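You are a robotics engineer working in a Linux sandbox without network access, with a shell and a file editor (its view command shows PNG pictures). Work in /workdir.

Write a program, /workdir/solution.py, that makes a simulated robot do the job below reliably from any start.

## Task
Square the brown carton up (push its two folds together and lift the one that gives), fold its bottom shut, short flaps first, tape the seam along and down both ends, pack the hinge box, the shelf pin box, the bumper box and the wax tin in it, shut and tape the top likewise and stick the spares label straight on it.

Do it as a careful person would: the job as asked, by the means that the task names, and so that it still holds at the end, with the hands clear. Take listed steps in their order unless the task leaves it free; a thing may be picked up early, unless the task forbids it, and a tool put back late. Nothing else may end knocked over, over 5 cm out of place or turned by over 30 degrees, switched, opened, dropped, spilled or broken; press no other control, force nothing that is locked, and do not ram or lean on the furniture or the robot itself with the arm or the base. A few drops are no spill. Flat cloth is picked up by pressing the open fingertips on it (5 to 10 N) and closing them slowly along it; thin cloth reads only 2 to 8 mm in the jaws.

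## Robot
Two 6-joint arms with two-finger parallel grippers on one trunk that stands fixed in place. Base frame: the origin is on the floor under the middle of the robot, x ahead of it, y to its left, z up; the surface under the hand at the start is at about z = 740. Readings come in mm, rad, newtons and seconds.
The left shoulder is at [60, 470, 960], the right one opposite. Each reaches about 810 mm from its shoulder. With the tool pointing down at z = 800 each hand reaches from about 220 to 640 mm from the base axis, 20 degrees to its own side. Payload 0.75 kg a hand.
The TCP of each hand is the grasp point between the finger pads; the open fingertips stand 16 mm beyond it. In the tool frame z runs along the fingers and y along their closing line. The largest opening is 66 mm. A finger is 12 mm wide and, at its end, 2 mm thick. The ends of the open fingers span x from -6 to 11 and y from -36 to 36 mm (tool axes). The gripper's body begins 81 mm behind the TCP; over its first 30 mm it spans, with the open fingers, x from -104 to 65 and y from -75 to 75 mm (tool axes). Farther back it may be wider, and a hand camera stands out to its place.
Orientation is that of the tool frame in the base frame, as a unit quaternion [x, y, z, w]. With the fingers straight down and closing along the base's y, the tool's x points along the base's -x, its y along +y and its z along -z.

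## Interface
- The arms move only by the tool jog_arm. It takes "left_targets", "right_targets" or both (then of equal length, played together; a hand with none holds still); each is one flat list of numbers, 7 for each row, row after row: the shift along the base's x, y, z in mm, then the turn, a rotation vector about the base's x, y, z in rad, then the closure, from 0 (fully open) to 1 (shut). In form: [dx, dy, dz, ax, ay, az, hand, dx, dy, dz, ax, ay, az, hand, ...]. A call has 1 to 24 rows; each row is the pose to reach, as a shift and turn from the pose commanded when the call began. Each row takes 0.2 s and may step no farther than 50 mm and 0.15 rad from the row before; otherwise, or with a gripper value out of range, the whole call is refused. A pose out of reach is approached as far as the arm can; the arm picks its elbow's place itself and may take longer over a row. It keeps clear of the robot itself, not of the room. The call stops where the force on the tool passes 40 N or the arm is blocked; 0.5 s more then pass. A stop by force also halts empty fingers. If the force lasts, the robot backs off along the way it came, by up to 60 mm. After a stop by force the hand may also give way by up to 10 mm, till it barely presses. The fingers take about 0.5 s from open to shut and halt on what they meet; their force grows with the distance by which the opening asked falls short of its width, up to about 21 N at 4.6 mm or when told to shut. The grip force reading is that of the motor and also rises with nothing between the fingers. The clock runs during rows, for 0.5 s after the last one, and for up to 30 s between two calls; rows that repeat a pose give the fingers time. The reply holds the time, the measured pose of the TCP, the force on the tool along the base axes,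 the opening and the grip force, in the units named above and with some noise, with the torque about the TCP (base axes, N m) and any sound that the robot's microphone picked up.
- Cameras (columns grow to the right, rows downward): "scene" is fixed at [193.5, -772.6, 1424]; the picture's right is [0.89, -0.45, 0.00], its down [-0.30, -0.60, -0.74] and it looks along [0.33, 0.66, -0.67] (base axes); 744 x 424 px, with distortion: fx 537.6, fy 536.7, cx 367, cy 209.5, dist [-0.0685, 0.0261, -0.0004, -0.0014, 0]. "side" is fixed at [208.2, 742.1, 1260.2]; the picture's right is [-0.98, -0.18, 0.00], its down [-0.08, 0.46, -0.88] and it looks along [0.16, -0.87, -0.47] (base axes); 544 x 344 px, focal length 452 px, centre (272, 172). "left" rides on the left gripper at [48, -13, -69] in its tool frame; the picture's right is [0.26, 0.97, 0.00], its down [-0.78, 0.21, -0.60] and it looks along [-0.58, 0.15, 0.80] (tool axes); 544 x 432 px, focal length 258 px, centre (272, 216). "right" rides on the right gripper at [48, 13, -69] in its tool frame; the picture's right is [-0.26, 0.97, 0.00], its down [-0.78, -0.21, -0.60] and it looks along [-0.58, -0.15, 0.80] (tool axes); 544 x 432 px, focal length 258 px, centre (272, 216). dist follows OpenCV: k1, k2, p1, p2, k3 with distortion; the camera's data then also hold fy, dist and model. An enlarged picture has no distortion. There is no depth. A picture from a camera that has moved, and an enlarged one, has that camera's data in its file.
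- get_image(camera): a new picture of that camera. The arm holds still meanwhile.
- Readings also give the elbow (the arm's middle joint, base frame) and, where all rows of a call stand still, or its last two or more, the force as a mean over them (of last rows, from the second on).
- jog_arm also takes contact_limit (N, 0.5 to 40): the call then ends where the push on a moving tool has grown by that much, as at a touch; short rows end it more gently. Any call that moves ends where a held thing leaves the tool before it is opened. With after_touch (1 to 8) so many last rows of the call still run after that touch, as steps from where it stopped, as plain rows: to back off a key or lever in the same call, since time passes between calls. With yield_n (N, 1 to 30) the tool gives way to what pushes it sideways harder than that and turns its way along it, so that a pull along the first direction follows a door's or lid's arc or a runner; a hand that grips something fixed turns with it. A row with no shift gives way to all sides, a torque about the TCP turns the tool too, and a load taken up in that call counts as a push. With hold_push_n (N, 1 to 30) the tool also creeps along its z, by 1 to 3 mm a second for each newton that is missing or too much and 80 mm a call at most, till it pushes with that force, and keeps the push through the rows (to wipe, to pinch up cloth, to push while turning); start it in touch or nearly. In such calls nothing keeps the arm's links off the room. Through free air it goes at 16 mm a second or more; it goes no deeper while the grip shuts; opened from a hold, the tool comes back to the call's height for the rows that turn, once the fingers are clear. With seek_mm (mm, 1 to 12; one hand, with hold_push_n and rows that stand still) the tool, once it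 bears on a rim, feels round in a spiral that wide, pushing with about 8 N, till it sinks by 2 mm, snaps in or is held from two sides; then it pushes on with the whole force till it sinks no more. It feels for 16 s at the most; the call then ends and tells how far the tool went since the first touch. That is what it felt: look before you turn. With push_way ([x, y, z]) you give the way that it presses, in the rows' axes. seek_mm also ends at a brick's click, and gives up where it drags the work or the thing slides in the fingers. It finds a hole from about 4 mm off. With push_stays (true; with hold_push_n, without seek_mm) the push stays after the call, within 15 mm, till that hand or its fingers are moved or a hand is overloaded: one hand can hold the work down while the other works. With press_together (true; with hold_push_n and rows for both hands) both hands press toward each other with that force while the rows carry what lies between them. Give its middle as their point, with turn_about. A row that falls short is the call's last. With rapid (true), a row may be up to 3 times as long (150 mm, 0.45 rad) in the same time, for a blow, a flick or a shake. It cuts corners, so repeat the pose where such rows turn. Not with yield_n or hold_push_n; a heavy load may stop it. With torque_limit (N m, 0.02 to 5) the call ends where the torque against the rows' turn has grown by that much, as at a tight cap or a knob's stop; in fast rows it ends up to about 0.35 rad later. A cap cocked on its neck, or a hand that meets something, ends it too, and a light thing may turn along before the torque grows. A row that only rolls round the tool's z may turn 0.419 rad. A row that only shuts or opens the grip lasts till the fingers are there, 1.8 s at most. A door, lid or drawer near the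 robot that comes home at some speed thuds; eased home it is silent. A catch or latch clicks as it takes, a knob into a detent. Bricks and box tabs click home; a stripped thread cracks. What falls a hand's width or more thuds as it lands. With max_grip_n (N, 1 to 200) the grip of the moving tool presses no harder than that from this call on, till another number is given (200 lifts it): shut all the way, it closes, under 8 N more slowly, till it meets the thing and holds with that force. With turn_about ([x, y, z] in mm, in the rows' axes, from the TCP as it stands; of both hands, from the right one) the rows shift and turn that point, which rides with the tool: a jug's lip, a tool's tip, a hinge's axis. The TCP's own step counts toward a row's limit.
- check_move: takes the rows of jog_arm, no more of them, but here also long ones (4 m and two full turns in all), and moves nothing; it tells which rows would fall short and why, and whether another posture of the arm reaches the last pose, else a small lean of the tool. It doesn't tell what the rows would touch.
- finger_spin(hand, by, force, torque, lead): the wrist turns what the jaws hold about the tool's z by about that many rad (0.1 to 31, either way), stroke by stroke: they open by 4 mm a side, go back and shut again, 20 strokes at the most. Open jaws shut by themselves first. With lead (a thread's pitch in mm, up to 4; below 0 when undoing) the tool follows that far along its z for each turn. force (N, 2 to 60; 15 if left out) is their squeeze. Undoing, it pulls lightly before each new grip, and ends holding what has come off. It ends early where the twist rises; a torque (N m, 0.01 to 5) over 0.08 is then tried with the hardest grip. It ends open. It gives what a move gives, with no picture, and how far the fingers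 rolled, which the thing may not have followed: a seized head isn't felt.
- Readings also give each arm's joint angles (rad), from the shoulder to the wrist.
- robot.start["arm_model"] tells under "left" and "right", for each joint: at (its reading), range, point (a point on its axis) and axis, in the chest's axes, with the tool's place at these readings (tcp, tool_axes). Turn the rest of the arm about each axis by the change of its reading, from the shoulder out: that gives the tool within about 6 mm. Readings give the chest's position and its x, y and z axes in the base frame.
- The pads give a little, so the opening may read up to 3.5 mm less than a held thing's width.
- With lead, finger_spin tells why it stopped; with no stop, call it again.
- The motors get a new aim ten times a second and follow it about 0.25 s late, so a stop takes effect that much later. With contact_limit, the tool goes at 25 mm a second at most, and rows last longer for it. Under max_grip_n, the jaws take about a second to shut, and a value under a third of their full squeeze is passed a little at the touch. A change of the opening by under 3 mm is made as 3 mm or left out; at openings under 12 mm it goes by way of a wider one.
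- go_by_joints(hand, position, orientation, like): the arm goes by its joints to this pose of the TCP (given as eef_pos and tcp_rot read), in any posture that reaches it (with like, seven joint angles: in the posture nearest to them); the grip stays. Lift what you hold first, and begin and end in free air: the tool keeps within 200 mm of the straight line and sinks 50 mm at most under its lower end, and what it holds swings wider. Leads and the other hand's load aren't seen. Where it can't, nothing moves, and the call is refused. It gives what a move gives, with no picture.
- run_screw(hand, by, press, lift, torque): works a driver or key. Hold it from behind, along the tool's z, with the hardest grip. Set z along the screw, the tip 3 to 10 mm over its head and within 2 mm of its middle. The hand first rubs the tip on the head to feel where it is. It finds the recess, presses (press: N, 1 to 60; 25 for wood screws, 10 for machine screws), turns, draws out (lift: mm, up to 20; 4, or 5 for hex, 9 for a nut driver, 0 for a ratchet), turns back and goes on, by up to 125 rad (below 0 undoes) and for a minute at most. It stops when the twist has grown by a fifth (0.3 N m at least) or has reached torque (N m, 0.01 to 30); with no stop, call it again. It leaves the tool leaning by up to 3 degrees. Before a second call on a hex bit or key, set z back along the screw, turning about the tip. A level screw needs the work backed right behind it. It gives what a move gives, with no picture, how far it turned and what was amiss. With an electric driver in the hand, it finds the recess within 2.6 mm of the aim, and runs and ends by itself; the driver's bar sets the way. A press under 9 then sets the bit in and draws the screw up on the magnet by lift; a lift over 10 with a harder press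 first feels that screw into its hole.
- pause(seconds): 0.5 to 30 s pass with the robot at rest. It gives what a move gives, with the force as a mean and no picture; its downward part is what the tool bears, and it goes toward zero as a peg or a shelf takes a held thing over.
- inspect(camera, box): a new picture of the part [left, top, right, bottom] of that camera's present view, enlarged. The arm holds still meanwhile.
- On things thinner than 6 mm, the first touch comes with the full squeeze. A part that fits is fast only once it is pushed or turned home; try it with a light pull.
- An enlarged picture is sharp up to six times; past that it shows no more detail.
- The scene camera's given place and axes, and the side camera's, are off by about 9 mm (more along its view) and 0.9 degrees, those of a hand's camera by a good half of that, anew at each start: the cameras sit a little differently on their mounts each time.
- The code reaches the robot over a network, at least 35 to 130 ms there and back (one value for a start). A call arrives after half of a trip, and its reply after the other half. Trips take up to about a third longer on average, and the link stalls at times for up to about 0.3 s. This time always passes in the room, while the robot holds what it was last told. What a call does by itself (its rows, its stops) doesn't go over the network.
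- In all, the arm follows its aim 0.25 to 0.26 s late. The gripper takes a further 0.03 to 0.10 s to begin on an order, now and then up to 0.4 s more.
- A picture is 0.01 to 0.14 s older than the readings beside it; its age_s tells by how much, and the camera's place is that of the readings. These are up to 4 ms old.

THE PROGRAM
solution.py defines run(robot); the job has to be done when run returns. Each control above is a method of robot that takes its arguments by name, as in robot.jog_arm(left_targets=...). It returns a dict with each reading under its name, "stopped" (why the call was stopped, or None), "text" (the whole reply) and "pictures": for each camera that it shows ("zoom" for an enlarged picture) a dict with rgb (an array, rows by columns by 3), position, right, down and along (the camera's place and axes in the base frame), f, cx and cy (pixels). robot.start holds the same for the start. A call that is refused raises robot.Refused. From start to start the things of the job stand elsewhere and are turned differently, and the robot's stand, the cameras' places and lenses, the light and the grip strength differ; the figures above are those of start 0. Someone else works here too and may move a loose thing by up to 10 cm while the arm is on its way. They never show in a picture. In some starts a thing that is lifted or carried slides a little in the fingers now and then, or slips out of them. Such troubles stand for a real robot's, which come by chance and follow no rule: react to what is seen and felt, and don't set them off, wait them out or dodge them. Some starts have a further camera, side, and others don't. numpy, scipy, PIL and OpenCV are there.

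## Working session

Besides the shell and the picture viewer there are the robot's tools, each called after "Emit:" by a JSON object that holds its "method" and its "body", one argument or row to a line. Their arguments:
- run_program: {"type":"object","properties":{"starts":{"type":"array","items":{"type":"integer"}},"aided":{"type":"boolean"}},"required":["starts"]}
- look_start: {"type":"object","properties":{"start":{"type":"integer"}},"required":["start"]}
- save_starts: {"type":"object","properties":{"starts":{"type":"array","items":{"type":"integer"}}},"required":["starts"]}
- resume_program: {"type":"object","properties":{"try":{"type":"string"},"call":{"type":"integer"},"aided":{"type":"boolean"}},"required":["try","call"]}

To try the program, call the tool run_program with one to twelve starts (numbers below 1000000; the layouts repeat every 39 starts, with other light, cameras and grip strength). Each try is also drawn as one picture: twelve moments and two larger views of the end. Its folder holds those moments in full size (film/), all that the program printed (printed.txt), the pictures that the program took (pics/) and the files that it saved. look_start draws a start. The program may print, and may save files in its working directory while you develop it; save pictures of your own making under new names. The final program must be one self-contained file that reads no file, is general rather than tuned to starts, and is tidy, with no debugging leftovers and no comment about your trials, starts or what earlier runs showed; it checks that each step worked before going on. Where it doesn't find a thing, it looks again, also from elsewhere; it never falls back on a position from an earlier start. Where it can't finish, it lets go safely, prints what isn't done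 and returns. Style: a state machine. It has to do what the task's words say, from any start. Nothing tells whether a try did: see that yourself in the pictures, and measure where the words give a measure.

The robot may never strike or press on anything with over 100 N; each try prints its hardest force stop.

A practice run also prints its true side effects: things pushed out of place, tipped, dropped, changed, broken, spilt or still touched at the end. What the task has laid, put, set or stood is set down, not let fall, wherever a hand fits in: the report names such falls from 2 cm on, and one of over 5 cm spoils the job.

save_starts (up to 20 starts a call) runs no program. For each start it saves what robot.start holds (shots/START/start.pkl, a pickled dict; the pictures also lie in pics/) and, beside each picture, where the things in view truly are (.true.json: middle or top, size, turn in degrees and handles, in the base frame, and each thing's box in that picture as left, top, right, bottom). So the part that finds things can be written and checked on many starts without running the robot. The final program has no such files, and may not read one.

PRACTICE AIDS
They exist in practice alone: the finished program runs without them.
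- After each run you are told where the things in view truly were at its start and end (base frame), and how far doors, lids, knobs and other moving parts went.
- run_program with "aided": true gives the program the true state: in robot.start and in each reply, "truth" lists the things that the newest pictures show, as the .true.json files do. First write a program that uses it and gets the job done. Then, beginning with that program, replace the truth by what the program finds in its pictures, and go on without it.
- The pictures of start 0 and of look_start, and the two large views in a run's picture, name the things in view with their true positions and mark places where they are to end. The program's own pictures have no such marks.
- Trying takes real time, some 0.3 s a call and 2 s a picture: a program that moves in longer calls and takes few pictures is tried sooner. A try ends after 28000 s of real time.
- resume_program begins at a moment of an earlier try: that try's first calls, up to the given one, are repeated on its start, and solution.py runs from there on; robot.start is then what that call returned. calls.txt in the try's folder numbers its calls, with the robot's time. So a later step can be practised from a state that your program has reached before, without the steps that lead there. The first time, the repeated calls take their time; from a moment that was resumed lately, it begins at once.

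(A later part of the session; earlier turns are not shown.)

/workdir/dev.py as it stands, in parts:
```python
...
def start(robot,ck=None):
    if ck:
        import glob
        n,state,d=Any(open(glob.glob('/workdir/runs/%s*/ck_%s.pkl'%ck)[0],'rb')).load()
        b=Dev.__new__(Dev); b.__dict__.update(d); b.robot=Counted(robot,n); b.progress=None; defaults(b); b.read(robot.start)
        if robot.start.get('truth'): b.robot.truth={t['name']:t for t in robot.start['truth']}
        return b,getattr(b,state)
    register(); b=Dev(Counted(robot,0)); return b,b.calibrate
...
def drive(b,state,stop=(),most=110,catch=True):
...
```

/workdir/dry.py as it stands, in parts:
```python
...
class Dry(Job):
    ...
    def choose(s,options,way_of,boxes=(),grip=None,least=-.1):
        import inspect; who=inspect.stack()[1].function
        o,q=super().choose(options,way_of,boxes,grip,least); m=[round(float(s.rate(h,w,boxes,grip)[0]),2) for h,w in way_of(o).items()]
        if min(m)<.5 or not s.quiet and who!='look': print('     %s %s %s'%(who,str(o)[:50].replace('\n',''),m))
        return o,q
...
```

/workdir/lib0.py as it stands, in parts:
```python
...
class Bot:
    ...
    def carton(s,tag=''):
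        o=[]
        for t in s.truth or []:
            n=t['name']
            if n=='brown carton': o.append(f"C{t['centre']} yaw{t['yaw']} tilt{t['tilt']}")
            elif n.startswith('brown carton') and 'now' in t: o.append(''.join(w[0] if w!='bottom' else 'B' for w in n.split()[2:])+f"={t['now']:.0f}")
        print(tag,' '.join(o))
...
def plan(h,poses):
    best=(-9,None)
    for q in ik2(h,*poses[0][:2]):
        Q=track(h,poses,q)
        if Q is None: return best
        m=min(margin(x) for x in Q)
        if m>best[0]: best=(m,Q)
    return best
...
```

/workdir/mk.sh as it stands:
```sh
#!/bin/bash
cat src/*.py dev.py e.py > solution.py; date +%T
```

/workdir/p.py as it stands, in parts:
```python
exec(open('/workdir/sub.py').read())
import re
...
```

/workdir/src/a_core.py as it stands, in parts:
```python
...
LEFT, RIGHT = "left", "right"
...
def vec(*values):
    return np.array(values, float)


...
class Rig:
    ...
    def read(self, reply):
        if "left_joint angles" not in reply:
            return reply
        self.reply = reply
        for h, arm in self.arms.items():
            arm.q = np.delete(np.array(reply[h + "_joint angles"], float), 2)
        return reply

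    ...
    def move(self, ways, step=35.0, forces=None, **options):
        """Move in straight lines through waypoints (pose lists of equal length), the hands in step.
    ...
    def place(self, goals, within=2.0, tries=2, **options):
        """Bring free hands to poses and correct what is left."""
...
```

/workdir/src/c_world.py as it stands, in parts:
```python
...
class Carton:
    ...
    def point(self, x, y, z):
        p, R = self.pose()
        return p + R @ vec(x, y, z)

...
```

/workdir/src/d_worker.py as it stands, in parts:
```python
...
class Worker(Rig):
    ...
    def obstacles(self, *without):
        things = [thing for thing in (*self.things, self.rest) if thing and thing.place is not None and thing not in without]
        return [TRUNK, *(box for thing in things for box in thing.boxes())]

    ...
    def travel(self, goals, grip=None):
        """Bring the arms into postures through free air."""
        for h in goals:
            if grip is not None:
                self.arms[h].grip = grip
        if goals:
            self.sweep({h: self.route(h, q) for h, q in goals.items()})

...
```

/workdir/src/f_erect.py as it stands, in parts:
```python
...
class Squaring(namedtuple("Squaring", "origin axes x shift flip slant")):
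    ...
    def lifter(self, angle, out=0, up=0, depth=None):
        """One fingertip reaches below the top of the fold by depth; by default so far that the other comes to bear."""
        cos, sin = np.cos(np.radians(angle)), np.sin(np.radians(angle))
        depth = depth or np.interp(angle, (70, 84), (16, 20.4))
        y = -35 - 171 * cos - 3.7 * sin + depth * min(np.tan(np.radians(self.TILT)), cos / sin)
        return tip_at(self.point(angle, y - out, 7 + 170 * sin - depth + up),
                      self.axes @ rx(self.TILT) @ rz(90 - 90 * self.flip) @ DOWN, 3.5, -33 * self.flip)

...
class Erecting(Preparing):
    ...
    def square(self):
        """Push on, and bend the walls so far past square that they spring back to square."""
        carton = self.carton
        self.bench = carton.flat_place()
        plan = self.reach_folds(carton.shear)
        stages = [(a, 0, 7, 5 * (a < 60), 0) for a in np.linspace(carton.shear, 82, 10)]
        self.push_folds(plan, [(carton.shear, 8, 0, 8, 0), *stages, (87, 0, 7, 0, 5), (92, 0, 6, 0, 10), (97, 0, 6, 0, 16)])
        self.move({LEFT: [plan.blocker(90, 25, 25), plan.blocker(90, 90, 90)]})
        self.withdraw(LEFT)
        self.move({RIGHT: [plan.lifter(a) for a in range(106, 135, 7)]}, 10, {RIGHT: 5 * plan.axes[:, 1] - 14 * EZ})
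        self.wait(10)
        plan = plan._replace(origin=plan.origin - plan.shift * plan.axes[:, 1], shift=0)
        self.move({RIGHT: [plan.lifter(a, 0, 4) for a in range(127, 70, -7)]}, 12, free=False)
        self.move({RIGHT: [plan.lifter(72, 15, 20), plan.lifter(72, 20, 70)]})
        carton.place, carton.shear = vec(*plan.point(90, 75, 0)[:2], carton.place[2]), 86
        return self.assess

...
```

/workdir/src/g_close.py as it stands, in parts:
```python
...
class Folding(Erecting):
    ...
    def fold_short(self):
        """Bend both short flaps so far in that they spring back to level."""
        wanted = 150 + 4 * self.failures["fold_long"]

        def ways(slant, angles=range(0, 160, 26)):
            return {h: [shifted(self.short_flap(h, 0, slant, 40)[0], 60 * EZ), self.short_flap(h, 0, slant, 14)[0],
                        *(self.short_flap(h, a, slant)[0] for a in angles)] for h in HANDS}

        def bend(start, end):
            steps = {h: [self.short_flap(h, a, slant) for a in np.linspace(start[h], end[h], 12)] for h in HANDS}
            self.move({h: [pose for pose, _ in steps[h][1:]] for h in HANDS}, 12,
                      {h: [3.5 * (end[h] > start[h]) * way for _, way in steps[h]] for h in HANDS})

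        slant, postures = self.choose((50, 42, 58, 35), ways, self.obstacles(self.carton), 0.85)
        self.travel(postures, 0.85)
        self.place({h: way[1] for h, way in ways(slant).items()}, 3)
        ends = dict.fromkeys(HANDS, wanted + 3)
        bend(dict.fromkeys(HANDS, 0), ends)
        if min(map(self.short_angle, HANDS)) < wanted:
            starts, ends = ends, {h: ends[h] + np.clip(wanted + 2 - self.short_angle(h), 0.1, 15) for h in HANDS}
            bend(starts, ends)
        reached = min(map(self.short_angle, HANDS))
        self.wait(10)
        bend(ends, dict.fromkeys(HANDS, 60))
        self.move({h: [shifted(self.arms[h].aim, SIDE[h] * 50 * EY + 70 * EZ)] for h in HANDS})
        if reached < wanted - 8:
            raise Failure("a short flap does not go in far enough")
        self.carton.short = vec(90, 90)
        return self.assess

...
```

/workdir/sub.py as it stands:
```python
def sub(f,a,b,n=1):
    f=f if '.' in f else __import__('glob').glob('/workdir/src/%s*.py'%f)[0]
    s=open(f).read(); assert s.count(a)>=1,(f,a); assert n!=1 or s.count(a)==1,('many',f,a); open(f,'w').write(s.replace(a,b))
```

```bash
cd /workdir && sed -n '1,/def see_carton/p' src/f_erect.py; sed -n '/^class Arm/,$p' src/a_core.py
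```

```text
# ------------------------------------------- squaring the carton, turning it

class Squaring(namedtuple("Squaring", "origin axes x shift flip slant")):
    """The hands' poses while the flat carton opens to an angle: the left one blocks a fold, the right one lifts the other.

    They meet the folds at x, and take the carton to the right by shift."""

    TILT = 18

    def point(self, angle, y, z):
        return self.origin + self.axes @ vec(self.x, y - self.shift * np.clip((angle - 66) / 20, 0, 1), z)

    def lifter(self, angle, out=0, up=0, depth=None):
        """One fingertip reaches below the top of the fold by depth; by default so far that the other comes to bear."""
        cos, sin = np.cos(np.radians(angle)), np.sin(np.radians(angle))
        depth = depth or np.interp(angle, (70, 84), (16, 20.4))
        y = -35 - 171 * cos - 3.7 * sin + depth * min(np.tan(np.radians(self.TILT)), cos / sin)
        return tip_at(self.point(angle, y - out, 7 + 170 * sin - depth + up),
                      self.axes @ rx(self.TILT) @ rz(90 - 90 * self.flip) @ DOWN, 3.5, -33 * self.flip)

    def blocker(self, angle, out=0, up=0, risen=True):
        """Once the wall is steep, the hand leans away from it, and the fingertips rise unless they stick to it."""
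        (azimuth, tilt), steep = self.slant, np.interp(angle, (62, 82), (0, 1))
        return tip_at(self.point(angle, 204 + out, 13 * np.sin(np.radians(tilt)) + up + 22 * steep * risen),
                      lean(self.axes @ rz(azimuth) @ EY, tilt + steep * (36 - tilt)) @ rz(180))


class Erecting(Preparing):
    """The states that square the carton up, stand it on an end, spin it and roll it over."""

    def lay_out(self):
        """Choose where the carton is to be squared up and where it is to stand."""
        def cost(move):
            return np.linalg.norm(move[:2]) / 600 + abs(move[2] - swing) / 50

        self.station = self.choose_station(-150)
        swing = np.clip(self.flat.place[2], -8, 16) - self.flat.place[2]
        moves = sorted(corners(np.arange(-135, 91, 15), np.arange(-45, 106, 15), {swing, swing / 2, 0}), key=cost)
        fixed, tube = [TRUNK, *self.feeder.boxes(), *self.gun.boxes()], Carton()
        best = -np.inf, None
        for move in moves:
            place = self.flat.place + move
            if move.any() and distances(self.flat.boxes(place)[0].points(25), fixed).min() < 12:
                continue
            mark, plan, _ = self.plan_squaring(place, fixed)
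            if mark - cost(move) > best[0]:
                tube.place = vec(*plan.point(90, 75, 0)[:2], place[2])
                mark = min(mark, 0.4 + self.plan_standing(tube, self.station, fixed)[0])
                best = max(best, (mark - cost(move), place), key=lambda item: item[0])
            if best[0] > 0.8 - cost(move):
                break
        self.bench = best[1]
        return self.clear

    def work_room(self):
        """The part of the table that the carton and the hands need."""
        fold = Box.spanning((-150, 150), (-206, 275), (0, 100))
        return [Box.spanning((0, self.station[0] + 175), (-500, 85), (TABLE, TABLE + 100)),
                *(fold.moved(*self.flat.pose(place)) for place in (self.flat.place, self.bench) if place is not None)]

    def motor_room(self):
        """Where the motor of the hand that blocks the fold would best come down as it leans."""
        plan = self.plan_squaring(self.bench, self.obstacles(self.flat, self.carton, *self.goods))[1]
        motor = Box.spanning((-130, -40), (-45, 45), (-147, -73))
        return [motor.moved(*plan.blocker(angle, risen=False)) for angle in (66, 74, 82) if plan]

    def clear(self):
        """Set the goods aside that are in the way."""
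        def within(boxes):
            return [good for good in self.goods if distances(good.boxes()[0].points(15), boxes).min() < 0]

        room, crowding = self.work_room() + self.motor_room(), within(self.work_room())
        if not crowding and self.plan_squaring(self.bench, self.obstacles(self.flat, self.carton))[0] < 0.7:
            crowding = within(room)
        if not crowding:
            return self.square if self.flat.place is None else self.drag
        for good in sorted(crowding, key=lambda good: -good.place[1]):
            if self.transfer(LEFT, good, self.spare_places(good, room)):
                return self.clear
        for good in crowding:
            if (self.make_room(good, [], room)
                    or self.transfer(RIGHT, good, self.free_places(good, np.arange(280, 400, 15), (0, 20, 40), range(0, 360, 30)))):
                return self.clear
        return self.nudge(max(crowding, key=lambda good: good.place[1]))

    def see_goods(self):
        """The goods may have been pushed about: see where they are, and clear them away again."""
        self.make_way(LEFT)
        self.travel({LEFT: vec(*self.SURVEY[LEFT][9])}, 0)
        views = [self.view(LEFT)]
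        for good in self.goods:
            if not good.search(views, self.table, near=200):
                self.find(good)
        self.bench = self.carton.flat_place()
        return self.clear

    def choose_station(self, y):
        """A place near this y at which the carton has room to spin."""
        wish = vec(np.clip(self.table.front + 110, 350, 385), y)
        places = corners(wish[0] + np.arange(-15, 16, 5), y + np.arange(-60, 61, 5), (TABLE + 20,))
        room = distances(places[:, None] + drum(0, 0, 152, (0,)), [*self.feeder.boxes(), *self.gun.boxes()]).min(1)
        return places[np.argmax(10 * np.minimum(room, 22) - np.linalg.norm(places[:, :2] - wish, axis=1)), :2]

    def see_carton(self, hands=HANDS):
class Arm:
    """Kinematics, calibration and servo model of one arm.

    Joint vectors are motor readings. The robot's rows refer to the nominal
    chain; `pose` and `solve` refer to the calibrated one."""

    UPPER, FORE, HAND = np.hypot(60, 300), 300.0, 199.7
    LIMITS = np.array([[-3.05, -1.81, 0.55, -3.05, -1.83, -3.05], [3.05, 1.22, 2.89, 3.05, 2.19, 3.05]])
    STIFFNESS = vec(65, 400, 400, 70, 120, 50)
    SAG = vec(0, 0.0023, 0.0023, 0.013, 0.009, 0.006)
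    STICTION = vec(0.004, 0.009, 0.007, 0.004, 0.002, 0.004)
    TOOL = np.array([[0.0, 0, 1], [0, 1, 0], [-1, 0, 0]])

    def __init__(self, hand):
        self.hand = hand
        self.sense = -SIDE[hand]
        self.shoulder = vec(60, 470 * SIDE[hand], 960)
        self.errors = np.zeros(18)  # joint offsets, base shift and tilt, camera shift and tilt
        self.q = self.command = self.goal = None
        self.slip = np.zeros(6)
        self.grip = 0.0
        self.load = ZERO
        self.carried = np.zeros((0, 3))  # points on what the hand holds
        self.table_tone = None

    @property
    def aim(self):
        return self.pose(self.goal)

    def unload(self):
        self.load, self.carried = ZERO, np.zeros((0, 3))

    def chain(self, q):
        """Nominal TCP, tool axes, and each joint's point and axis."""
        s = self.sense
        points, axes, at, R = [], [], self.shoulder, np.eye(3)
        links = ((s * EZ, q[0], ZERO), (EY, q[1], vec(60, 0, 300)), (EY, q[2] - np.pi / 2, self.FORE * EX),
                 (s * EX, q[3], ZERO), (EY, q[4], ZERO), (s * EX, q[5], self.HAND * EX))
        for axis, angle, link in links:
            points.append(at)
            axes.append(R @ axis)
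            R = R @ turn(axis * angle)
            at = at + R @ link
        return at, R @ self.TOOL, np.array(points), np.array(axes)

    def pose(self, q=None, errors=None):
        e = self.errors if errors is None else errors
        p, R = self.chain((self.q if q is None else q) + e[:6])[:2]
        tilt = turn(e[9:12])
        return self.shoulder + e[6:9] + tilt @ (p - self.shoulder), tilt @ R

    def solutions(self, p, R):
        """The two wrist postures for a pose; none if it is out of reach."""
        tilt = turn(self.errors[9:12])
        R = tilt.T @ R
        w = tilt.T @ (p - self.shoulder - self.errors[6:9]) - R[:, 2] * self.HAND
        cos_elbow = (w @ w - self.UPPER ** 2 - self.FORE ** 2) / (2 * self.UPPER * self.FORE)
        if abs(cos_elbow) > 1:
            return []
        elbow, bend, waist = np.arccos(cos_elbow), np.arctan2(60, 300), np.arctan2(w[1], w[0])
        lift = (np.arctan2(np.hypot(w[0], w[1]), w[2]) - bend
                - np.arctan2(self.FORE * np.sin(elbow), self.UPPER + self.FORE * np.cos(elbow)))
        M = (turn(EZ * waist) @ turn(EY * (lift + elbow + bend - np.pi / 2))).T @ R @ self.TOOL.T
        s = self.sense
        return [wrap(vec(s * waist, lift, elbow + bend, s * np.arctan2(k * M[1, 0], -k * M[2, 0]),
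                         k * np.arccos(np.clip(M[0, 0], -1, 1)), s * np.arctan2(k * M[0, 1], k * M[0, 2]))
                     - self.errors[:6]) for k in (1, -1)]

    def track(self, poses, q):
        """Joint angles along poses, going on from q without a jump; None if out of reach."""
        out = []
        for p, R in poses:
            options = [q + wrap(s - q) for s in self.solutions(p, R)]
            if not options:
                return None
            q = min(options, key=lambda s: np.abs(s - q).sum())
            out.append(q)
        return np.array(out)

    def margin(self, Q):
        """How far a joint track stays from the joint limits and from the straight wrist."""
        if Q is None:
            return -9.0
        Q = np.atleast_2d(Q)
        return min((Q - self.LIMITS[0]).min(), (self.LIMITS[1] - Q).min(), (Q[:, 4] * np.sign(Q[0, 4])).min() - 0.1)

    def between(self, postures):
        """A joint track through postures, in steps that fit into a row each."""
        track = [postures[0]]
        for a, b in zip(postures, postures[1:]):
            poses = [self.chain(q)[:2] for q in np.linspace(a, b, 7)]
            rows = max(6 * max(d / 42, angle / 0.135) for d, angle in map(apart, poses, poses[1:]))
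            track += list(np.linspace(a, b, int(max(rows, np.abs(b - a).max() / 0.2)) + 2)[1:])
        return np.array(track)

    def lead(self, q, force=ZERO):
        """How far the command must run ahead of q against gravity and friction, and to exert a force."""
        p, R, points, axes = self.chain(q)
        elbow, wrist = points[2], points[3]
        masses = ((0.8, (self.shoulder + elbow) / 2, 2), (0.9, (elbow + wrist) / 2, 3), (0.3, wrist, 3),
                  (0.75, p + R @ vec(-15, 0, -110), 6))
        weight = sum(9.81e-3 * m * np.cross(axes, c - points)[:, 2] * (np.arange(6) < n) for m, c, n in masses)
        push = np.cross(axes, p - points) @ (force + self.load) / 1000
        return self.SAG * weight + self.STICTION * self.slip + push / self.STIFFNESS


class Rig:
    """The robot in the calibrated frame."""

    def __init__(self, robot):
        self.robot = robot
        self.arms = {h: Arm(h) for h in HANDS}
        self.reply = None
        self.read(robot.start)
        for arm in self.arms.values():
            self.rebase(arm)

    def read(self, reply):
        if "left_joint angles" not in reply:
            return reply
        self.reply = reply
        for h, arm in self.arms.items():
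            arm.q = np.delete(np.array(reply[h + "_joint angles"], float), 2)
        return reply

    @staticmethod
    def rebase(arm):
        """The hand is free: what it was told follows from where it is."""
        arm.command = arm.q + arm.lead(arm.q)
        arm.goal = arm.q

    def pose(self, hand):
        return self.arms[hand].pose()

    def force(self, hand):
        return np.array(self.reply[hand + "_wrist_force"], float)

    def opening(self, hand):
        return self.reply[hand + "_opening"]

    def play(self, commands, **options):
        """Send joint commands, equally many for each hand."""
        poses = {h: [self.arms[h].chain(q)[:2] for q in [self.arms[h].command, *Q]] for h, Q in commands.items()}
        limit = 2.9 if options.get("rapid") else 0.97
        rows = {h: [] for h in commands}
        for i in range(len(next(iter(commands.values())))):
            gaps = [apart(P[i], P[i + 1]) for P in poses.values()]
            n = max(1, int(np.ceil(max(max(d / 50, a / 0.15) for d, a in gaps) / limit)))
            for h, P in poses.items():
                rows[h] += [blend(P[i], P[i + 1], k / n) for k in range(1, n + 1)]
        origin = {h: P[0] for h, P in poses.items()}
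        for first in range(0, len(next(iter(rows.values()))), 24):
            targets = {}
            for h, P in rows.items():
                p0, R0 = origin[h]
                part = P[first:first + 24]
                targets[h + "_targets"] = [float(x) for p, R in part
                                           for x in (*(p - p0), *turn_of(R @ R0.T), self.arms[h].grip)]
                origin[h] = part[-1]
            stopped = self.read(self.robot.jog_arm(**targets, **options))["stopped"]
            if stopped:
                for h in commands:
                    self.arms[h].command = self.arms[h].goal = self.arms[h].q
                raise Stopped(stopped)
        for h, Q in commands.items():
            self.arms[h].command = Q[-1]

    def follow(self, tracks, forces=None, free=True, rest=1, **options):
        """Run joint tracks. forces: what each hand is to exert, one vector or one for each point of its track."""
        commands = {}
        for h, Q in tracks.items():
            arm = self.arms[h]
            F = np.broadcast_to((forces or {}).get(h, ZERO), (len(Q), 3))
            last, out = arm.goal if forces and h in forces else arm.q, []
            for q, f in zip(Q, F):
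                arm.slip, last = np.clip(arm.slip + (q - last) / 0.002, -1, 1), q
                out.append(q + arm.lead(q, f))
            commands[h] = out + out[-1:] * rest
        self.play(commands, **options)
        for h, Q in tracks.items():
            if free and not forces:
                self.rebase(self.arms[h])
            self.arms[h].goal = Q[-1]

    def move(self, ways, step=35.0, forces=None, **options):
        """Move in straight lines through waypoints (pose lists of equal length), the hands in step.

        forces: for each hand one vector, or one for the start and one for each waypoint."""
        ways = {h: [self.arms[h].aim, *way] for h, way in ways.items()}
        shares = []
        for i in range(len(next(iter(ways.values()))) - 1):
            gaps = [apart(way[i], way[i + 1]) for way in ways.values()]
            n = max(1, int(np.ceil(max(max(d / step, a / min(0.13, step / 150)) for d, a in gaps))))
            shares += [(i, k / n) for k in range(1, n + 1)]
        tracks, pushes = {}, {}
        for h, way in ways.items():
            arm = self.arms[h]
            tracks[h] = arm.track([blend(way[i], way[i + 1], k) for i, k in shares], arm.q)
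            if tracks[h] is None or (tracks[h] < arm.LIMITS[0] - 0.02).any() or (tracks[h] > arm.LIMITS[1] + 0.02).any():
                raise Failure(f"the {h} arm cannot reach {np.round(way[-1][0])}")
            if forces and h in forces:
                F = np.broadcast_to(forces[h], (len(way), 3))
                pushes[h] = np.array([F[i] + k * (F[i + 1] - F[i]) for i, k in shares])
        self.follow(tracks, pushes, **options)
        for h in ways.keys() - pushes.keys():
            if apart(self.pose(h), ways[h][-1])[0] > 35:
                raise Failure(f"the {h} hand is held up")

    def place(self, goals, within=2.0, tries=2, **options):
        """Bring free hands to poses and correct what is left."""
        for _ in range(tries + 1):
            self.move({h: [goal] for h, goal in goals.items()}, **options)
            gaps = {h: apart(self.pose(h), goal) for h, goal in goals.items()}
            goals = {h: goal for h, goal in goals.items() if gaps[h][0] > within or gaps[h][1] > within / 100}
            if not goals:
                return

    def lift_off(self, shifts, step=15):
        """Stop pressing, so that nothing is dragged along, and then move the hands by shifts from where they are."""
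        for h in shifts:
            self.arms[h].goal = self.arms[h].q
        self.move({h: [shifted(self.pose(h), shift) for shift in (ZERO, *way)] for h, way in shifts.items()}, step)

    def sweep(self, routes):
        """Go by the joints through postures, which is for free air only; a straight wrist is passed in one quick row."""
        for _ in range(3):
            for h, arm in ((h, self.arms[h]) for h in routes):
                route = [arm.q, *routes[h]]
                while flips := [i for i in range(1, len(route)) if route[i - 1][4] * route[i][4] < 0]:
                    before, after = route[flips[0] - 1:flips[0] + 1]
                    near = before + (after - before) * before[4] / (before[4] - after[4])
                    near[4] = 0.21 * np.sign(before[4])
                    self.interpolate({h: [*route[1:flips[0]], near]})
                    self.follow({h: [arm.q - 2 * near[4] * np.eye(6)[4]]}, rapid=True)
                    route = [after, *route[flips[0]:]]
                routes[h] = route[1:]
            self.interpolate(routes)
            routes = {h: route[-1:] for h, route in routes.items() if np.abs(self.arms[h].q - route[-1]).max() > 0.25}
            if not routes:
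                return
        raise Failure("an arm did not get to its posture")

    def interpolate(self, routes):
        tracks = {h: self.arms[h].between([self.arms[h].q, *route])[1:] for h, route in routes.items()}
        rows = max(map(len, tracks.values()))
        self.follow({h: Q[np.minimum(np.arange(rows), len(Q) - 1)] for h, Q in tracks.items()})

    def grip(self, closures, **options):
        for h, closure in closures.items():
            self.arms[h].grip = closure
        self.play({h: [self.arms[h].command] * 2 for h in closures}, **options)
```

```bash
cd /workdir && cat > e.py <<'E'
def run(robot):
    b,s=start(robot,('136_start232',96))
    w=b.wait
    def wait(t):
        r=w(t); b.SPLIT={'square':1}; return r
    b.wait=wait
    drive(b,s,stop=('stand',),most=2)
E
./mk.sh
```

```text
01:42:53
```

Emit:
{"method": "resume_program", "body": {
  "try": "136_start232",
  "call": 96,
  "aided": true
}}

```text
start 232: the program ran to its end; ended at 257 s after 37 calls; force stops 0; side effects: none; picture: runs/137_start232/film.png
truly, at the start (base frame, mm): brown carton middle [389.0, -163.0, 742.0], turned -74.0 degrees; hinge box middle [395.0, 38.0, 760.0], turned 8.0 degrees; brown carton inside top [346.0, -176.0, 828.0], turned -74.0 degrees; shelf pin box middle [496.0, 252.0, 755.0], turned 64.0 degrees; bumper box middle [376.0, 273.0, 752.0], turned 58.0 degrees; wax tin middle [336.0, 144.0, 757.0], turned -144.0 degrees; spares label middle [594.0, 147.0, 815.0], turned -82.0 degrees; brown carton left bottom flap middle [293.0, -155.0, 749.0], turned to 0.0 degrees (shut 90.0, open 0.0); brown carton left wall middle [379.0, -129.0, 749.0], turned to 2.0 degrees (shut 90.0, open 0.0); brown carton front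 bottom flap middle [299.0, -190.0, 742.0], turned to 0.0 degrees (shut 90.0, open 0.0); brown carton left top flap middle [465.0, -104.0, 749.0], turned to 0.0 degrees (shut 90.0, open 0.0); brown carton front top flap middle [479.0, -136.0, 742.0], turned to 0.0 degrees (shut 90.0, open 0.0); brown carton back bottom flap middle [347.0, -352.0, 752.0], turned to 0.0 degrees (shut 90.0, open 0.0); brown carton back wall middle [437.0, -326.0, 752.0], turned to 178.0 degrees (shut 90.0, open 0.0); brown carton right bottom flap middle [361.0, -385.0, 745.0], turned to -0.0 degrees (shut 90.0, open 0.0); brown carton right wall middle [447.0, -360.0, 745.0], turned to 2.0 degrees (shut 90.0, open 0.0)
truly, at the end (base frame, mm): brown carton middle [382.0, -138.0, 742.0], turned -70.0 degrees; hinge box middle [431.0, 151.0, 760.0], turned 0.0 degrees; brown carton inside top [340.0, -153.0, 828.0], turned -70.0 degrees; shelf pin box middle [496.0, 252.0, 755.0], turned 64.0 degrees; bumper box middle [376.0, 273.0, 752.0], turned 58.0 degrees; wax tin middle [336.0, 144.0, 757.0], turned -144.0 degrees; spares label middle [594.0, 147.0, 815.0], turned -82.0 degrees; brown carton back bottom flap middle [306.0, -204.0, 912.0], turned to -0.2 degrees (shut 90.0, open 0.0); brown carton back wall middle [394.0, -172.0, 912.0], turned to 102.3 degrees (shut 90.0, open 0.0); brown carton right bottom flap middle [345.0, -300.0, 826.0], turned to -0.0 degrees (shut 90.0, open 0.0); brown carton left wall middle [346.0, -40.0, 827.0], turned to 77.7 degrees (shut 90.0, open 0.0); brown carton left top flap middle [431.0, -10.0, 827.0], turned to 0.0 degrees (shut 90.0, open 0.0); brown carton right wall middle [430.0, -269.0, 826.0], turned to 77.7 degrees (shut 90.0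, open 0.0); brown carton back top flap middle [482.0, -139.0, 912.0], turned to 0.0 degrees (shut 90.0, open 0.0); brown carton left bottom flap middle [262.0, -72.0, 827.0], turned to 1.3 degrees (shut 90.0, open 0.0); brown carton right top flap middle [514.0, -238.0, 826.0], turned to -0.0 degrees (shut 90.0, open 0.0)
truly, parts that move: brown carton left bottom flap turns from 90 (shut) to 0 (open) degrees: 0 at the start, 0 to 11.1 on the way, 1.3 at the end; brown carton left wall turns from 90 (shut) to 0 (open) degrees: 2 at the start, 2 to 135 on the way, 77.7 at the end; brown carton front bottom flap turns from 90 (shut) to 0 (open) degrees: 0 at the start, 0 to 0.1 on the way, 0.1 at the end; brown carton left top flap turns from 90 (shut) to 0 (open) degrees: 0 at the start, 0 to 0 on the way, 0 at the end; brown carton front top flap turns from 90 (shut) to 0 (open) degrees: 0 at the start, 0 to 0.5 on the way, 0.5 at the end; brown carton back bottom flap turns from 90 (shut) to 0 (open) degrees: 0 at the start, -0.2 to 0 on the way, -0.2 at the end; brown carton back wall turns from 90 (shut) to 0 (open) degrees: 178 at the start, 45 to 178 on the way, 102.3 at the end; brown carton right bottom flap turns from 90 (shut) to 0 (open) degrees: -0 at the start, -0 to -0 on the way, -0 at the end
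```

```bash
cd /workdir && cut -c1-150 runs/137_start232/trace.txt | tail -30
```

```text
#102 square l[333,-11,772] e[-10,-2,-3] F[-6,14,1] o0 r[418,-208,919] e[0,0,-1] F[-2,-11,12] o66 c[376, -137, 827] y20.4 lBf=11 lw=102 hinge[431,151,7
#103 square l[318,76,862] e[1,-1,-2] F[2,-6,-3] o0 c[372, -128, 824] y19.9 lw=108 hinge[431,151,760] y0 t0
#104 square l[318,77,861] e[-1,1,-1] F[2,-4,-4] o0 c[372, -128, 824] y19.9 lw=108 hinge[431,151,760] y0 t0
#105 square l[319,80,993] e[1,3,2] F[0,0,-4] o0 c[371, -128, 824] y20.1 lw=108 hinge[431,151,760] y0 t0
#106 square r[387,-123,877] e[-7,6,3] F[-5,-9,16] o66 c[360, -81, 804] y20.0 lw=135 hinge[431,151,760] y0 t0
#107 square r[388,-123,877] F[-2,-6,16] o66 c[360, -80, 804] y20.2 lw=135 hinge[431,151,760] y0 t0
#108 square r[395,-134,881] e[-1,1,-2] F[2,2,-1] o66 c[363, -86, 808] y20.3 lw=131 hinge[431,151,760] y0 t0
#109 square r[398,-141,888] e[0,0,-4] F[4,4,-3] o66 c[364, -90, 812] y20.2 lw=127 hinge[431,151,760] y0 t0
#110 square r[399,-147,894] e[-1,0,-4] F[7,5,0] o66 c[366, -94, 815] y20.2 lw=123 hinge[431,151,760] y0 t0
#111 square r[401,-154,899] e[-1,1,-4] F[5,5,-2] o66 c[367, -98, 817] y20.1 lw=120 hinge[431,151,760] y0 t0
#112 square r[403,-162,905] e[-2,0,-3] F[7,4,-1] o66 c[369, -102, 820] y20.2 lw=116 hinge[431,151,760] y0 t0
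#113 square r[404,-170,908] e[-2,0,-4] F[6,4,-1] o66 c[370, -107, 822] y20.0 lw=113 hinge[431,151,760] y0 t0
#114 square r[407,-178,913] e[-2,0,-3] F[6,5,-1] o66 c[372, -111, 824] y20.2 lw=110 hinge[431,151,760] y0 t0
#115 square r[409,-185,915] e[-3,1,-5] F[6,4,-1] o66 c[374, -115, 826] y20.2 lw=106 hinge[431,151,760] y0 t0
#116 square r[412,-195,918] e[-2,-1,-4] F[5,4,-1] o66 c[375, -120, 826] y20.2 lw=103 hinge[431,151,760] y0 t0
#117 square r[415,-203,920] e[-2,0,-4] F[6,4,0] o66 c[377, -124, 828] y20.1 lw=99 hinge[431,151,760] y0 t0
#118 square r[417,-211,921] e[-2,1,-4] F[6,4,0] o66 c[379, -129, 828] y20.2 lw=96 hinge[431,151,760] y0 t0
#119 square r[420,-220,922] e[-2,1,-4] F[6,4,0] o66 c[380, -132, 828] y20.1 lw=94 hinge[431,151,760] y0 t0
#120 square r[423,-228,922] e[-2,1,-4] F[6,4,-1] o66 c[381, -136, 829] y20.1 lw=91 hinge[431,151,760] y0 t0
#121 square r[426,-236,922] e[-2,2,-3] F[6,2,0] o66 c[383, -140, 829] y20.1 lw=88 hinge[431,151,760] y0 t0
#122 square r[428,-245,922] e[-2,2,-3] F[6,3,-1] o66 c[384, -144, 828] y20.1 lw=86 hinge[431,151,760] y0 t0
#123 square r[431,-253,921] e[-2,3,-3] F[7,3,-1] o66 c[385, -146, 828] y20.1 lw=84 hinge[431,151,760] y0 t0
#124 square r[434,-263,920] e[-1,2,-3] F[7,3,0] o66 c[386, -150, 828] y20.1 lw=81 hinge[431,151,760] y0 t0
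#125 square r[437,-272,919] e[-1,2,-2] F[6,2,1] o66 c[388, -154, 826] y20.1 lw=78 hinge[431,151,760] y0 t0
#126 square r[437,-273,918] e[-2,1,-3] F[5,3,0] o66 c[388, -154, 826] y20.1 lw=78 hinge[431,151,760] y0 t0
#127 square r[441,-285,932] e[-1,0,-5] F[0,0,-3] o66 c[388, -154, 826] y20.1 lw=78 hinge[431,151,760] y0 t0
#128 square r[442,-286,957] e[-1,1,-5] F[0,0,-3] o66 c[388, -154, 826] y20.1 lw=78 hinge[431,151,760] y0 t0
#129 square r[443,-289,983] e[0,1,-5] F[1,-1,-3] o66 c[388, -154, 826] y20.1 lw=78 hinge[431,151,760] y0 t0
#130 square r[442,-289,983] e[-1,1,-5] F[0,0,-4] o66 c[388, -154, 826] y20.1 lw=78 hinge[431,151,760] y0 t0
#131 assess l[355,65,1087] e[-3,-1,0] F[-6,6,-4] o66 r[357,-350,1089] e[-1,1,2] F[5,2,1] o66 c[388, -154, 826] y20.1 lw=78 hinge[431,151,760] y0 t0
```

```bash
cd /workdir && python3 - <<'E'
exec(open('/workdir/sub.py').read())
sub('f_',"""        self.move({RIGHT: [plan.lifter(a, 0, 4) for a in range(127, 70, -7)]}, 12, free=False)
        self.move({RIGHT: [plan.lifter(72, 15, 20), plan.lifter(72, 20, 70)]})
        carton.place, carton.shear = vec(*plan.point(90, 75, 0)[:2], carton.place[2]), 86
""","""        clear = [plan.lifter(a, 0, up) for a, up in zip(range(127, 80, -7), range(6, 20, 2))]  # so as not to drag the walls back
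        self.move({RIGHT: clear}, 12, free=False)
        self.move({RIGHT: [plan.lifter(80, 15, 35), plan.lifter(80, 20, 70)]})
        carton.place, carton.shear = vec(*plan.point(90, 75, 0)[:2], carton.place[2]), 88
""")
E
cat > e.py <<'E'
CK={232:('136_start232',96)}
def run(robot):
    b,s=start(robot,('136_start232',96))
    drive(b,s,stop=('fold_long',),most=7)
E
./mk.sh; grep -n "square" runs/119_start64/log.txt runs/119_start68/log.txt runs/125_start221/log.txt runs/125_start210/log.txt | head; grep -n fold_short runs/119_start64/log.txt | head -2
```

```text
01:47:22
runs/119_start64/log.txt:15:== #85 t=181 cpu 34 square
runs/119_start64/log.txt:18:== #104 t=234 cpu 35 square
runs/119_start64/log.txt:21:== #120 t=279 cpu 36 square
runs/119_start68/log.txt:19:== #103 t=201 cpu 32 square
runs/119_start68/log.txt:22:== #118 t=245 cpu 33 square
runs/119_start68/log.txt:25:== #134 t=286 cpu 34 square
runs/125_start221/log.txt:15:== #86 t=188 cpu 32 square
runs/125_start221/log.txt:18:== #104 t=240 cpu 33 square
runs/125_start210/log.txt:15:== #88 t=190 cpu 33 square
27:== #151 t=355 cpu 38 fold_short
36:== #187 t=431 cpu 41 fold_short
```

Emit:
{"method": "resume_program", "body": {
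  "try": "136_start232",
  "call": 96,
  "aided": true
}}

```text
start 232: the program ran to its end; ended at 303 s after 42 calls; force stops 0; side effects: none; picture: runs/138_start232/film.png
truly, at the start (base frame, mm): brown carton middle [389.0, -163.0, 742.0], turned -74.0 degrees; hinge box middle [395.0, 38.0, 760.0], turned 8.0 degrees; brown carton inside top [346.0, -176.0, 828.0], turned -74.0 degrees; shelf pin box middle [496.0, 252.0, 755.0], turned 64.0 degrees; bumper box middle [376.0, 273.0, 752.0], turned 58.0 degrees; wax tin middle [336.0, 144.0, 757.0], turned -144.0 degrees; spares label middle [594.0, 147.0, 815.0], turned -82.0 degrees; brown carton left bottom flap middle [293.0, -155.0, 749.0], turned to 0.0 degrees (shut 90.0, open 0.0); brown carton left wall middle [379.0, -129.0, 749.0], turned to 2.0 degrees (shut 90.0, open 0.0); brown carton front bottom flap middle [299.0, -190.0, 742.0], turned to 0.0 degrees (shut 90.0, open 0.0); brown carton left top flap middle [465.0, -104.0, 749.0], turned to 0.0 degrees (shut 90.0, open 0.0); brown carton front top flap middle [479.0, -136.0, 742.0], turned to 0.0 degrees (shut 90.0, open 0.0); brown carton back bottom flap middle [347.0, -352.0, 752.0], turned to 0.0 degrees (shut 90.0, open 0.0); brown carton back wall middle [437.0, -326.0, 752.0], turned to 178.0 degrees (shut 90.0, open 0.0); brown carton right bottom flap middle [361.0, -385.0, 745.0], turned to -0.0 degrees (shut 90.0, open 0.0); brown carton right wall middle [447.0, -360.0, 745.0], turned to 2.0 degrees (shut 90.0, open 0.0)
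truly, at the end (base frame, mm): brown carton middle [294.0, -153.0, 876.0], turned -88.0 degrees; hinge box middle [431.0, 151.0, 760.0], turned 0.0 degrees; brown carton inside top [380.0, -150.0, 921.0], turned -88.0 degrees; shelf pin box middle [496.0, 252.0, 755.0], turned 64.0 degrees; bumper box middle [376.0, 273.0, 752.0], turned 58.0 degrees; wax tin middle [336.0, 144.0, 757.0], turned -144.0 degrees; spares label middle [594.0, 147.0, 815.0], turned -82.0 degrees; brown carton left bottom flap middle [378.0, -72.0, 921.0], turned to 92.6 degrees (shut 90.0, open 0.0); brown carton right bottom flap middle [383.0, -229.0, 921.0], turned to 93.0 degrees (shut 90.0, open 0.0); brown carton front bottom flap middle [294.0, -153.0, 970.0], turned to 0.1 degrees (shut 90.0, open 0.0); brown carton left wall middle [377.0, -29.0, 876.0], turned to 89.4 degrees (shut 90.0, open 0.0); brown carton right wall middle [384.0, -272.0, 876.0], turned to 89.4 degrees (shut 90.0, open 0.0); brown carton back bottom flap middle [467.0, -149.0, 970.0], turned to 0.6 degrees (shut 90.0, open 0.0); brown carton back wall middle [467.0, -149.0, 876.0], turned to 90.6 degrees (shut 90.0, open 0.0); brown carton left top flap middle [377.0, -29.0, 787.0], turned to 0.0 degrees (shut 90.0, open 0.0); brown carton right top flap middle [384.0, -272.0, 787.0], turned to -0.0 degrees (shut 90.0, open 0.0)
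truly, parts that move: brown carton left bottom flap turns from 90 (shut) to 0 (open) degrees: 0 at the start, 0 to 152.1 on the way, 92.6 at the end; brown carton left wall turns from 90 (shut) to 0 (open) degrees: 2 at the start, 2 to 135 on the way, 89.4 at the end; brown carton front bottom flap turns from 90 (shut) to 0 (open) degrees: 0 at the start, 0 to 0.1 on the way, 0.1 at the end; brown carton left top flap turns from 90 (shut) to 0 (open) degrees: 0 at the start, 0 to 0 on the way, 0 at the end; brown carton front top flap turns from 90 (shut) to 0 (open) degrees: 0 at the start, 0 to 0.7 on the way, 0.7 at the end; brown carton back bottom flap turns from 90 (shut) to 0 (open) degrees: 0 at the start, -2.1 to 0.6 on the way, 0.6 at the end; brown carton back wall turns from 90 (shut) to 0 (open) degrees: 178 at the start, 45 to 178 on the way, 90.6 at the end; brown carton right bottom flap turns from 90 (shut) to 0 (open) degrees: -0 at the start, -0 to 152.5 on the way, 93 at the end
```

```bash
cd /workdir && cut -c1-170 runs/138_start232/log.txt
```

```text
== #96 t=0 cpu 0 square
== #110 t=239 cpu 1 assess
  #113 seen [ 377.4 -129.    19.1] sh 93 [0. 0.] [0. 0.] 0 | true c[377, -134, 828] y20.1 lw=93
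== #113 t=244 cpu 1 stand
== #124 t=270 cpu 2 assess
  #127 seen [ 380. -148.    3.] sh 89 [0. 0.] [-0. -0.] 0 | true c[380, -151, 876] y-0.2 lw=89
== #127 t=273 cpu 3 fold_short
== #135 t=301 cpu 3 assess
  #138 seen [ 380.5 -147.     4.8] sh 90 [90. 90.] [-0. -0.] 0 | true c[380, -150, 876] y1.7 lBf=93 lw=89 rBf=93
== #138 t=303 cpu 4 fold_long
```

```bash
cd /workdir && python3 - <<'E'
exec(open('/workdir/sub.py').read())
sub('g_',"""        slant, postures = self.choose((50, 42, 58, 35), ways, self.obstacles(self.carton), 0.85)
        self.travel(postures, 0.85)
""","""        grip = 0.85 if self.carton.floored else 0.2  # spread fingers keep the open tube from shearing
        slant, postures = self.choose((50, 42, 58, 35), ways, self.obstacles(self.carton), grip)
        self.travel(postures, grip)
""")
E
cat > e.py <<'E'
def run(robot):
    b,s=start(robot,('136_start232',144))
    b.SPLIT={'fold_short':3}
    drive(b,s,stop=('fold_long',),most=2)
E
./mk.sh
```

```text
01:49:30
```

Emit:
{"method": "resume_program", "body": {
  "try": "136_start232",
  "call": 144,
  "aided": true
}}

```text
start 232: the program ran to its end; ended at 367 s after 24 calls; force stops 0; side effects: none; picture: runs/139_start232/film.png
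truly, at the start (base frame, mm): brown carton middle [389.0, -163.0, 742.0], turned -74.0 degrees; hinge box middle [395.0, 38.0, 760.0], turned 8.0 degrees; brown carton inside top [346.0, -176.0, 828.0], turned -74.0 degrees; shelf pin box middle [496.0, 252.0, 755.0], turned 64.0 degrees; bumper box middle [376.0, 273.0, 752.0], turned 58.0 degrees; wax tin middle [336.0, 144.0, 757.0], turned -144.0 degrees; spares label middle [594.0, 147.0, 815.0], turned -82.0 degrees; brown carton left bottom flap middle [293.0, -155.0, 749.0], turned to 0.0 degrees (shut 90.0, open 0.0); brown carton left wall middle [379.0, -129.0, 749.0], turned to 2.0 degrees (shut 90.0, open 0.0); brown carton front bottom flap middle [299.0, -190.0, 742.0], turned to 0.0 degrees (shut 90.0, open 0.0); brown carton left top flap middle [465.0, -104.0, 749.0], turned to 0.0 degrees (shut 90.0, open 0.0); brown carton front top flap middle [479.0, -136.0, 742.0], turned to 0.0 degrees (shut 90.0, open 0.0); brown carton back bottom flap middle [347.0, -352.0, 752.0], turned to 0.0 degrees (shut 90.0, open 0.0); brown carton back wall middle [437.0, -326.0, 752.0], turned to 178.0 degrees (shut 90.0, open 0.0); brown carton right bottom flap middle [361.0, -385.0, 745.0], turned to -0.0 degrees (shut 90.0, open 0.0); brown carton right wall middle [447.0, -360.0, 745.0], turned to 2.0 degrees (shut 90.0, open 0.0)
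truly, at the end (base frame, mm): brown carton middle [301.0, -202.0, 876.0], turned -32.0 degrees; hinge box middle [431.0, 151.0, 760.0], turned 0.0 degrees; brown carton inside top [347.0, -129.0, 921.0], turned -32.0 degrees; shelf pin box middle [496.0, 252.0, 755.0], turned 64.0 degrees; bumper box middle [376.0, 273.0, 752.0], turned 58.0 degrees; wax tin middle [336.0, 144.0, 757.0], turned -144.0 degrees; spares label middle [594.0, 147.0, 815.0], turned -82.0 degrees; brown carton right bottom flap middle [478.0, -224.0, 966.0], turned to 1.4 degrees (shut 90.0, open 0.0); brown carton front bottom flap middle [301.0, -203.0, 970.0], turned to -1.2 degrees (shut 90.0, open 0.0); brown carton right wall middle [479.0, -224.0, 876.0], turned to 61.2 degrees (shut 90.0, open 0.0); red tape gun middle [472.0, -515.0, 769.0], turned 2.0 degrees; brown carton back bottom flap middle [452.0, -115.0, 970.0], turned to -1.4 degrees (shut 90.0, open 0.0); brown carton right top flap middle [479.0, -225.0, 787.0], turned to -1.3 degrees (shut 90.0, open 0.0); brown carton left bottom flap middle [274.0, -94.0, 966.0], turned to -0.1 degrees (shut 90.0, open 0.0); brown carton back wall middle [451.0, -116.0, 876.0], turned to 118.8 degrees (shut 90.0, open 0.0); brown carton front top flap middle [301.0, -202.0, 783.0], turned to -0.2 degrees (shut 90.0, open 0.0)
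truly, parts that move: brown carton left bottom flap turns from 90 (shut) to 0 (open) degrees: 0 at the start, -0.2 to 11.1 on the way, -0.1 at the end; brown carton left wall turns from 90 (shut) to 0 (open) degrees: 2 at the start, 2 to 135 on the way, 61.2 at the end; brown carton front bottom flap turns from 90 (shut) to 0 (open) degrees: 0 at the start, -1.3 to 1 on the way, -1.2 at the end; brown carton left top flap turns from 90 (shut) to 0 (open) degrees: 0 at the start, 0 to 0 on the way, -0 at the end; brown carton front top flap turns from 90 (shut) to 0 (open) degrees: 0 at the start, -10.3 to 1 on the way, -0.2 at the end; brown carton back bottom flap turns from 90 (shut) to 0 (open) degrees: 0 at the start, -3.4 to 0.7 on the way, -1.4 at the end; brown carton back wall turns from 90 (shut) to 0 (open) degrees: 178 at the start, 45 to 178 on the way, 118.8 at the end; brown carton right bottom flap turns from 90 (shut) to 0 (open) degrees: -0 at the start, -0 to 8.5 on the way, 1.4 at the end
```

```bash
cd /workdir && cut -c1-170 runs/139_start232/log.txt; cut -c1-175 runs/139_start232/trace.txt
```

```text
== #144 t=0 cpu 0 fold_short
fold_short: a short flap does not go in far enough
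== #166 t=359 cpu 1 recover
#144 fold_short l[345,59,1137] F[-3,4,-2] o66 r[347,-356,1133] F[5,1,4] o66  
#145 fold_short l[351,26,1083] e[2,-1,-2] F[7,-8,2] o53 r[368,-342,1072] e[-1,-4,0] F[1,0,2] o53 c[380, -158, 876] y-0.7 lw=84 hinge[431,151,760] y0 t0
#146 fold_short l[375,25,1035] e[1,-2,-3] F[6,-6,0] o53 r[383,-337,1038] e[-1,-2,0] F[0,1,3] o53 c[380, -158, 876] y-0.7 lw=84 hinge[431,151,760] y0 t0
#147 fold_short l[375,25,1035] e[0,-2,-3] F[6,-6,1] o53 r[383,-337,1038] e[-1,-2,1] F[0,0,2] o53 c[380, -158, 876] y-0.7 lw=84 hinge[431,151,760] y0 t0
#148 fold_short l[375,3,979] e[0,2,1] F[1,0,3] o53 r[384,-310,978] e[1,-1,0] F[0,0,3] o53 c[380, -158, 876] y-0.7 lw=84 hinge[431,151,760] y0 t0
#149 fold_short l[375,-24,975] e[-1,2,-3] F[-5,11,0] o53 r[381,-283,976] e[-1,-1,-1] F[0,-5,-3] o53 c[384, -156, 876] y7.6 lBf=9 lw=84 rBf=8 hinge[431,151,760] y0 t0
#150 fold_short l[370,-49,973] e[-6,-2,-3] F[-6,9,-1] o53 r[378,-259,975] e[-3,2,-1] F[-3,-2,-2] o53 c[390, -156, 876] y42.2 lBf=3 lw=50 rBf=4 hinge[431,151,760] y0 t0
#151 fold_short l[374,-67,966] e[-3,0,-4] F[-6,9,-1] o53 r[382,-239,970] e[0,1,0] F[-4,-4,3] o53 c[392, -158, 876] y55.1 lBf=3 lw=40 rBf=3 hinge[431,151,760] y0 t0
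#152 fold_short l[377,-75,951] e[0,2,-5] F[-8,11,-2] o53 r[384,-230,958] e[3,0,3] F[-2,-3,4] o53 c[390, -158, 876] y59.7 lw=34 hinge[431,151,760] y0 t0
#153 fold_short l[380,-78,936] e[3,4,-1] F[-8,12,-1] o53 r[385,-228,941] e[4,-1,4] F[-4,-4,7] o52 c[387, -158, 876] y62.2 lw=33 hinge[431,151,760] y0 t0
#154 fold_short l[383,-76,936] e[7,-5,32] F[-5,7,14] o53 r[389,-221,938] e[8,16,34] F[-10,-1,28] o52 c[391, -152, 876] y62.4 ftf=-6 lw=32 hinge[431,151,760] y0 t0
#155 fold_short l[382,-60,898] e[5,2,1] F[2,-1,4] o53 r[396,-232,933] e[14,14,36] F[-6,-1,34] o53 c[404, -146, 882] y55.3 tilt86 ftf=-9 lw=39 rBf=5 hinge[431,151,760] y0 t0
#156 fold_short l[382,-60,898] e[6,2,1] F[2,-2,3] o53 r[398,-235,933] e[16,13,37] F[-1,3,40] o52 c[408, -148, 884] y54.4 tilt85 bBf=-3 ftf=-10 lw=40 rBf=6 hinge[431,151,760] y
#157 fold_short l[382,-60,898] e[6,2,2] F[1,-1,4] o53 r[398,-236,932] e[16,16,38] F[-1,4,39] o52 c[408, -148, 884] y54.4 tilt85 bBf=-3 ftf=-10 lw=40 rBf=6 hinge[431,151,760] y
#158 fold_short l[382,-61,899] e[6,2,2] F[5,-8,6] o53 r[398,-236,932] e[16,19,39] F[0,6,34] o52 c[407, -148, 884] y54.3 tilt85 bBf=-3 ftf=-10 lw=40 rBf=6 hinge[431,151,760] y0
#159 fold_short l[383,-61,900] e[6,2,3] F[2,-3,5] o53 r[397,-238,932] e[15,20,40] F[1,7,37] o52 c[407, -149, 884] y54.1 tilt85 bBf=-3 ftf=-9 lw=40 rBf=6 hinge[431,151,760] y0 
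#160 fold_short l[383,-61,900] F[2,-1,4] o53 r[396,-240,932] F[-1,5,36] o53 c[406, -150, 884] y53.7 tilt85 bBf=-3 ftf=-8 lw=41 rBf=6 hinge[431,151,760] y0 t0
#161 fold_short l[377,-76,909] e[0,0,-4] F[9,-13,1] o53 r[393,-228,934] e[12,9,29] F[3,1,23] o53 c[396, -153, 878] y60.8 ftf=-7 lw=33 hinge[431,151,760] y0 t0
#162 fold_short l[379,-81,929] e[2,1,-5] F[9,-12,0] o53 r[388,-229,935] e[7,-2,8] F[5,0,5] o53 c[389, -158, 876] y62.2 lw=31 hinge[431,151,760] y0 t0
#163 fold_short l[377,-79,949] e[0,-1,-6] F[8,-10,-1] o53 r[380,-229,950] e[-1,0,-3] F[6,2,-2] o53 c[374, -159, 882] y68.6 lw=36 hinge[431,151,760] y0 t0
#164 fold_short l[378,-72,962] e[1,-1,-6] F[7,-10,-1] o53 r[380,-237,966] e[-1,0,-3] F[5,2,-2] o53 c[374, -160, 895] y66.3 lw=41 hinge[431,151,760] y0 t0
#165 fold_short l[378,-23,1036] e[1,-2,-2] F[7,-9,2] o53 r[379,-286,1038] e[-2,1,-1] F[1,0,-3] o53 c[376, -159, 876] y57.6 lw=61 hinge[431,151,760] y0 t0
#166 fold_short l[377,-22,1035] e[1,-1,-3] F[6,-7,0] o53 r[379,-286,1039] e[-2,1,0] F[0,1,-3] o53 c[376, -159, 876] y57.6 lw=61 hinge[431,151,760] y0 t0
#167 recover l[383,472,1117] e[-1,-1,2] F[5,0,3] o53 c[376, -159, 876] y57.6 lw=61 hinge[431,151,760] y0 t0
#168 recover r[393,-467,1114] e[1,-1,-3] F[0,0,-4] o53 c[376, -159, 876] y57.6 hinge[431,151,760] y0 t0
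```

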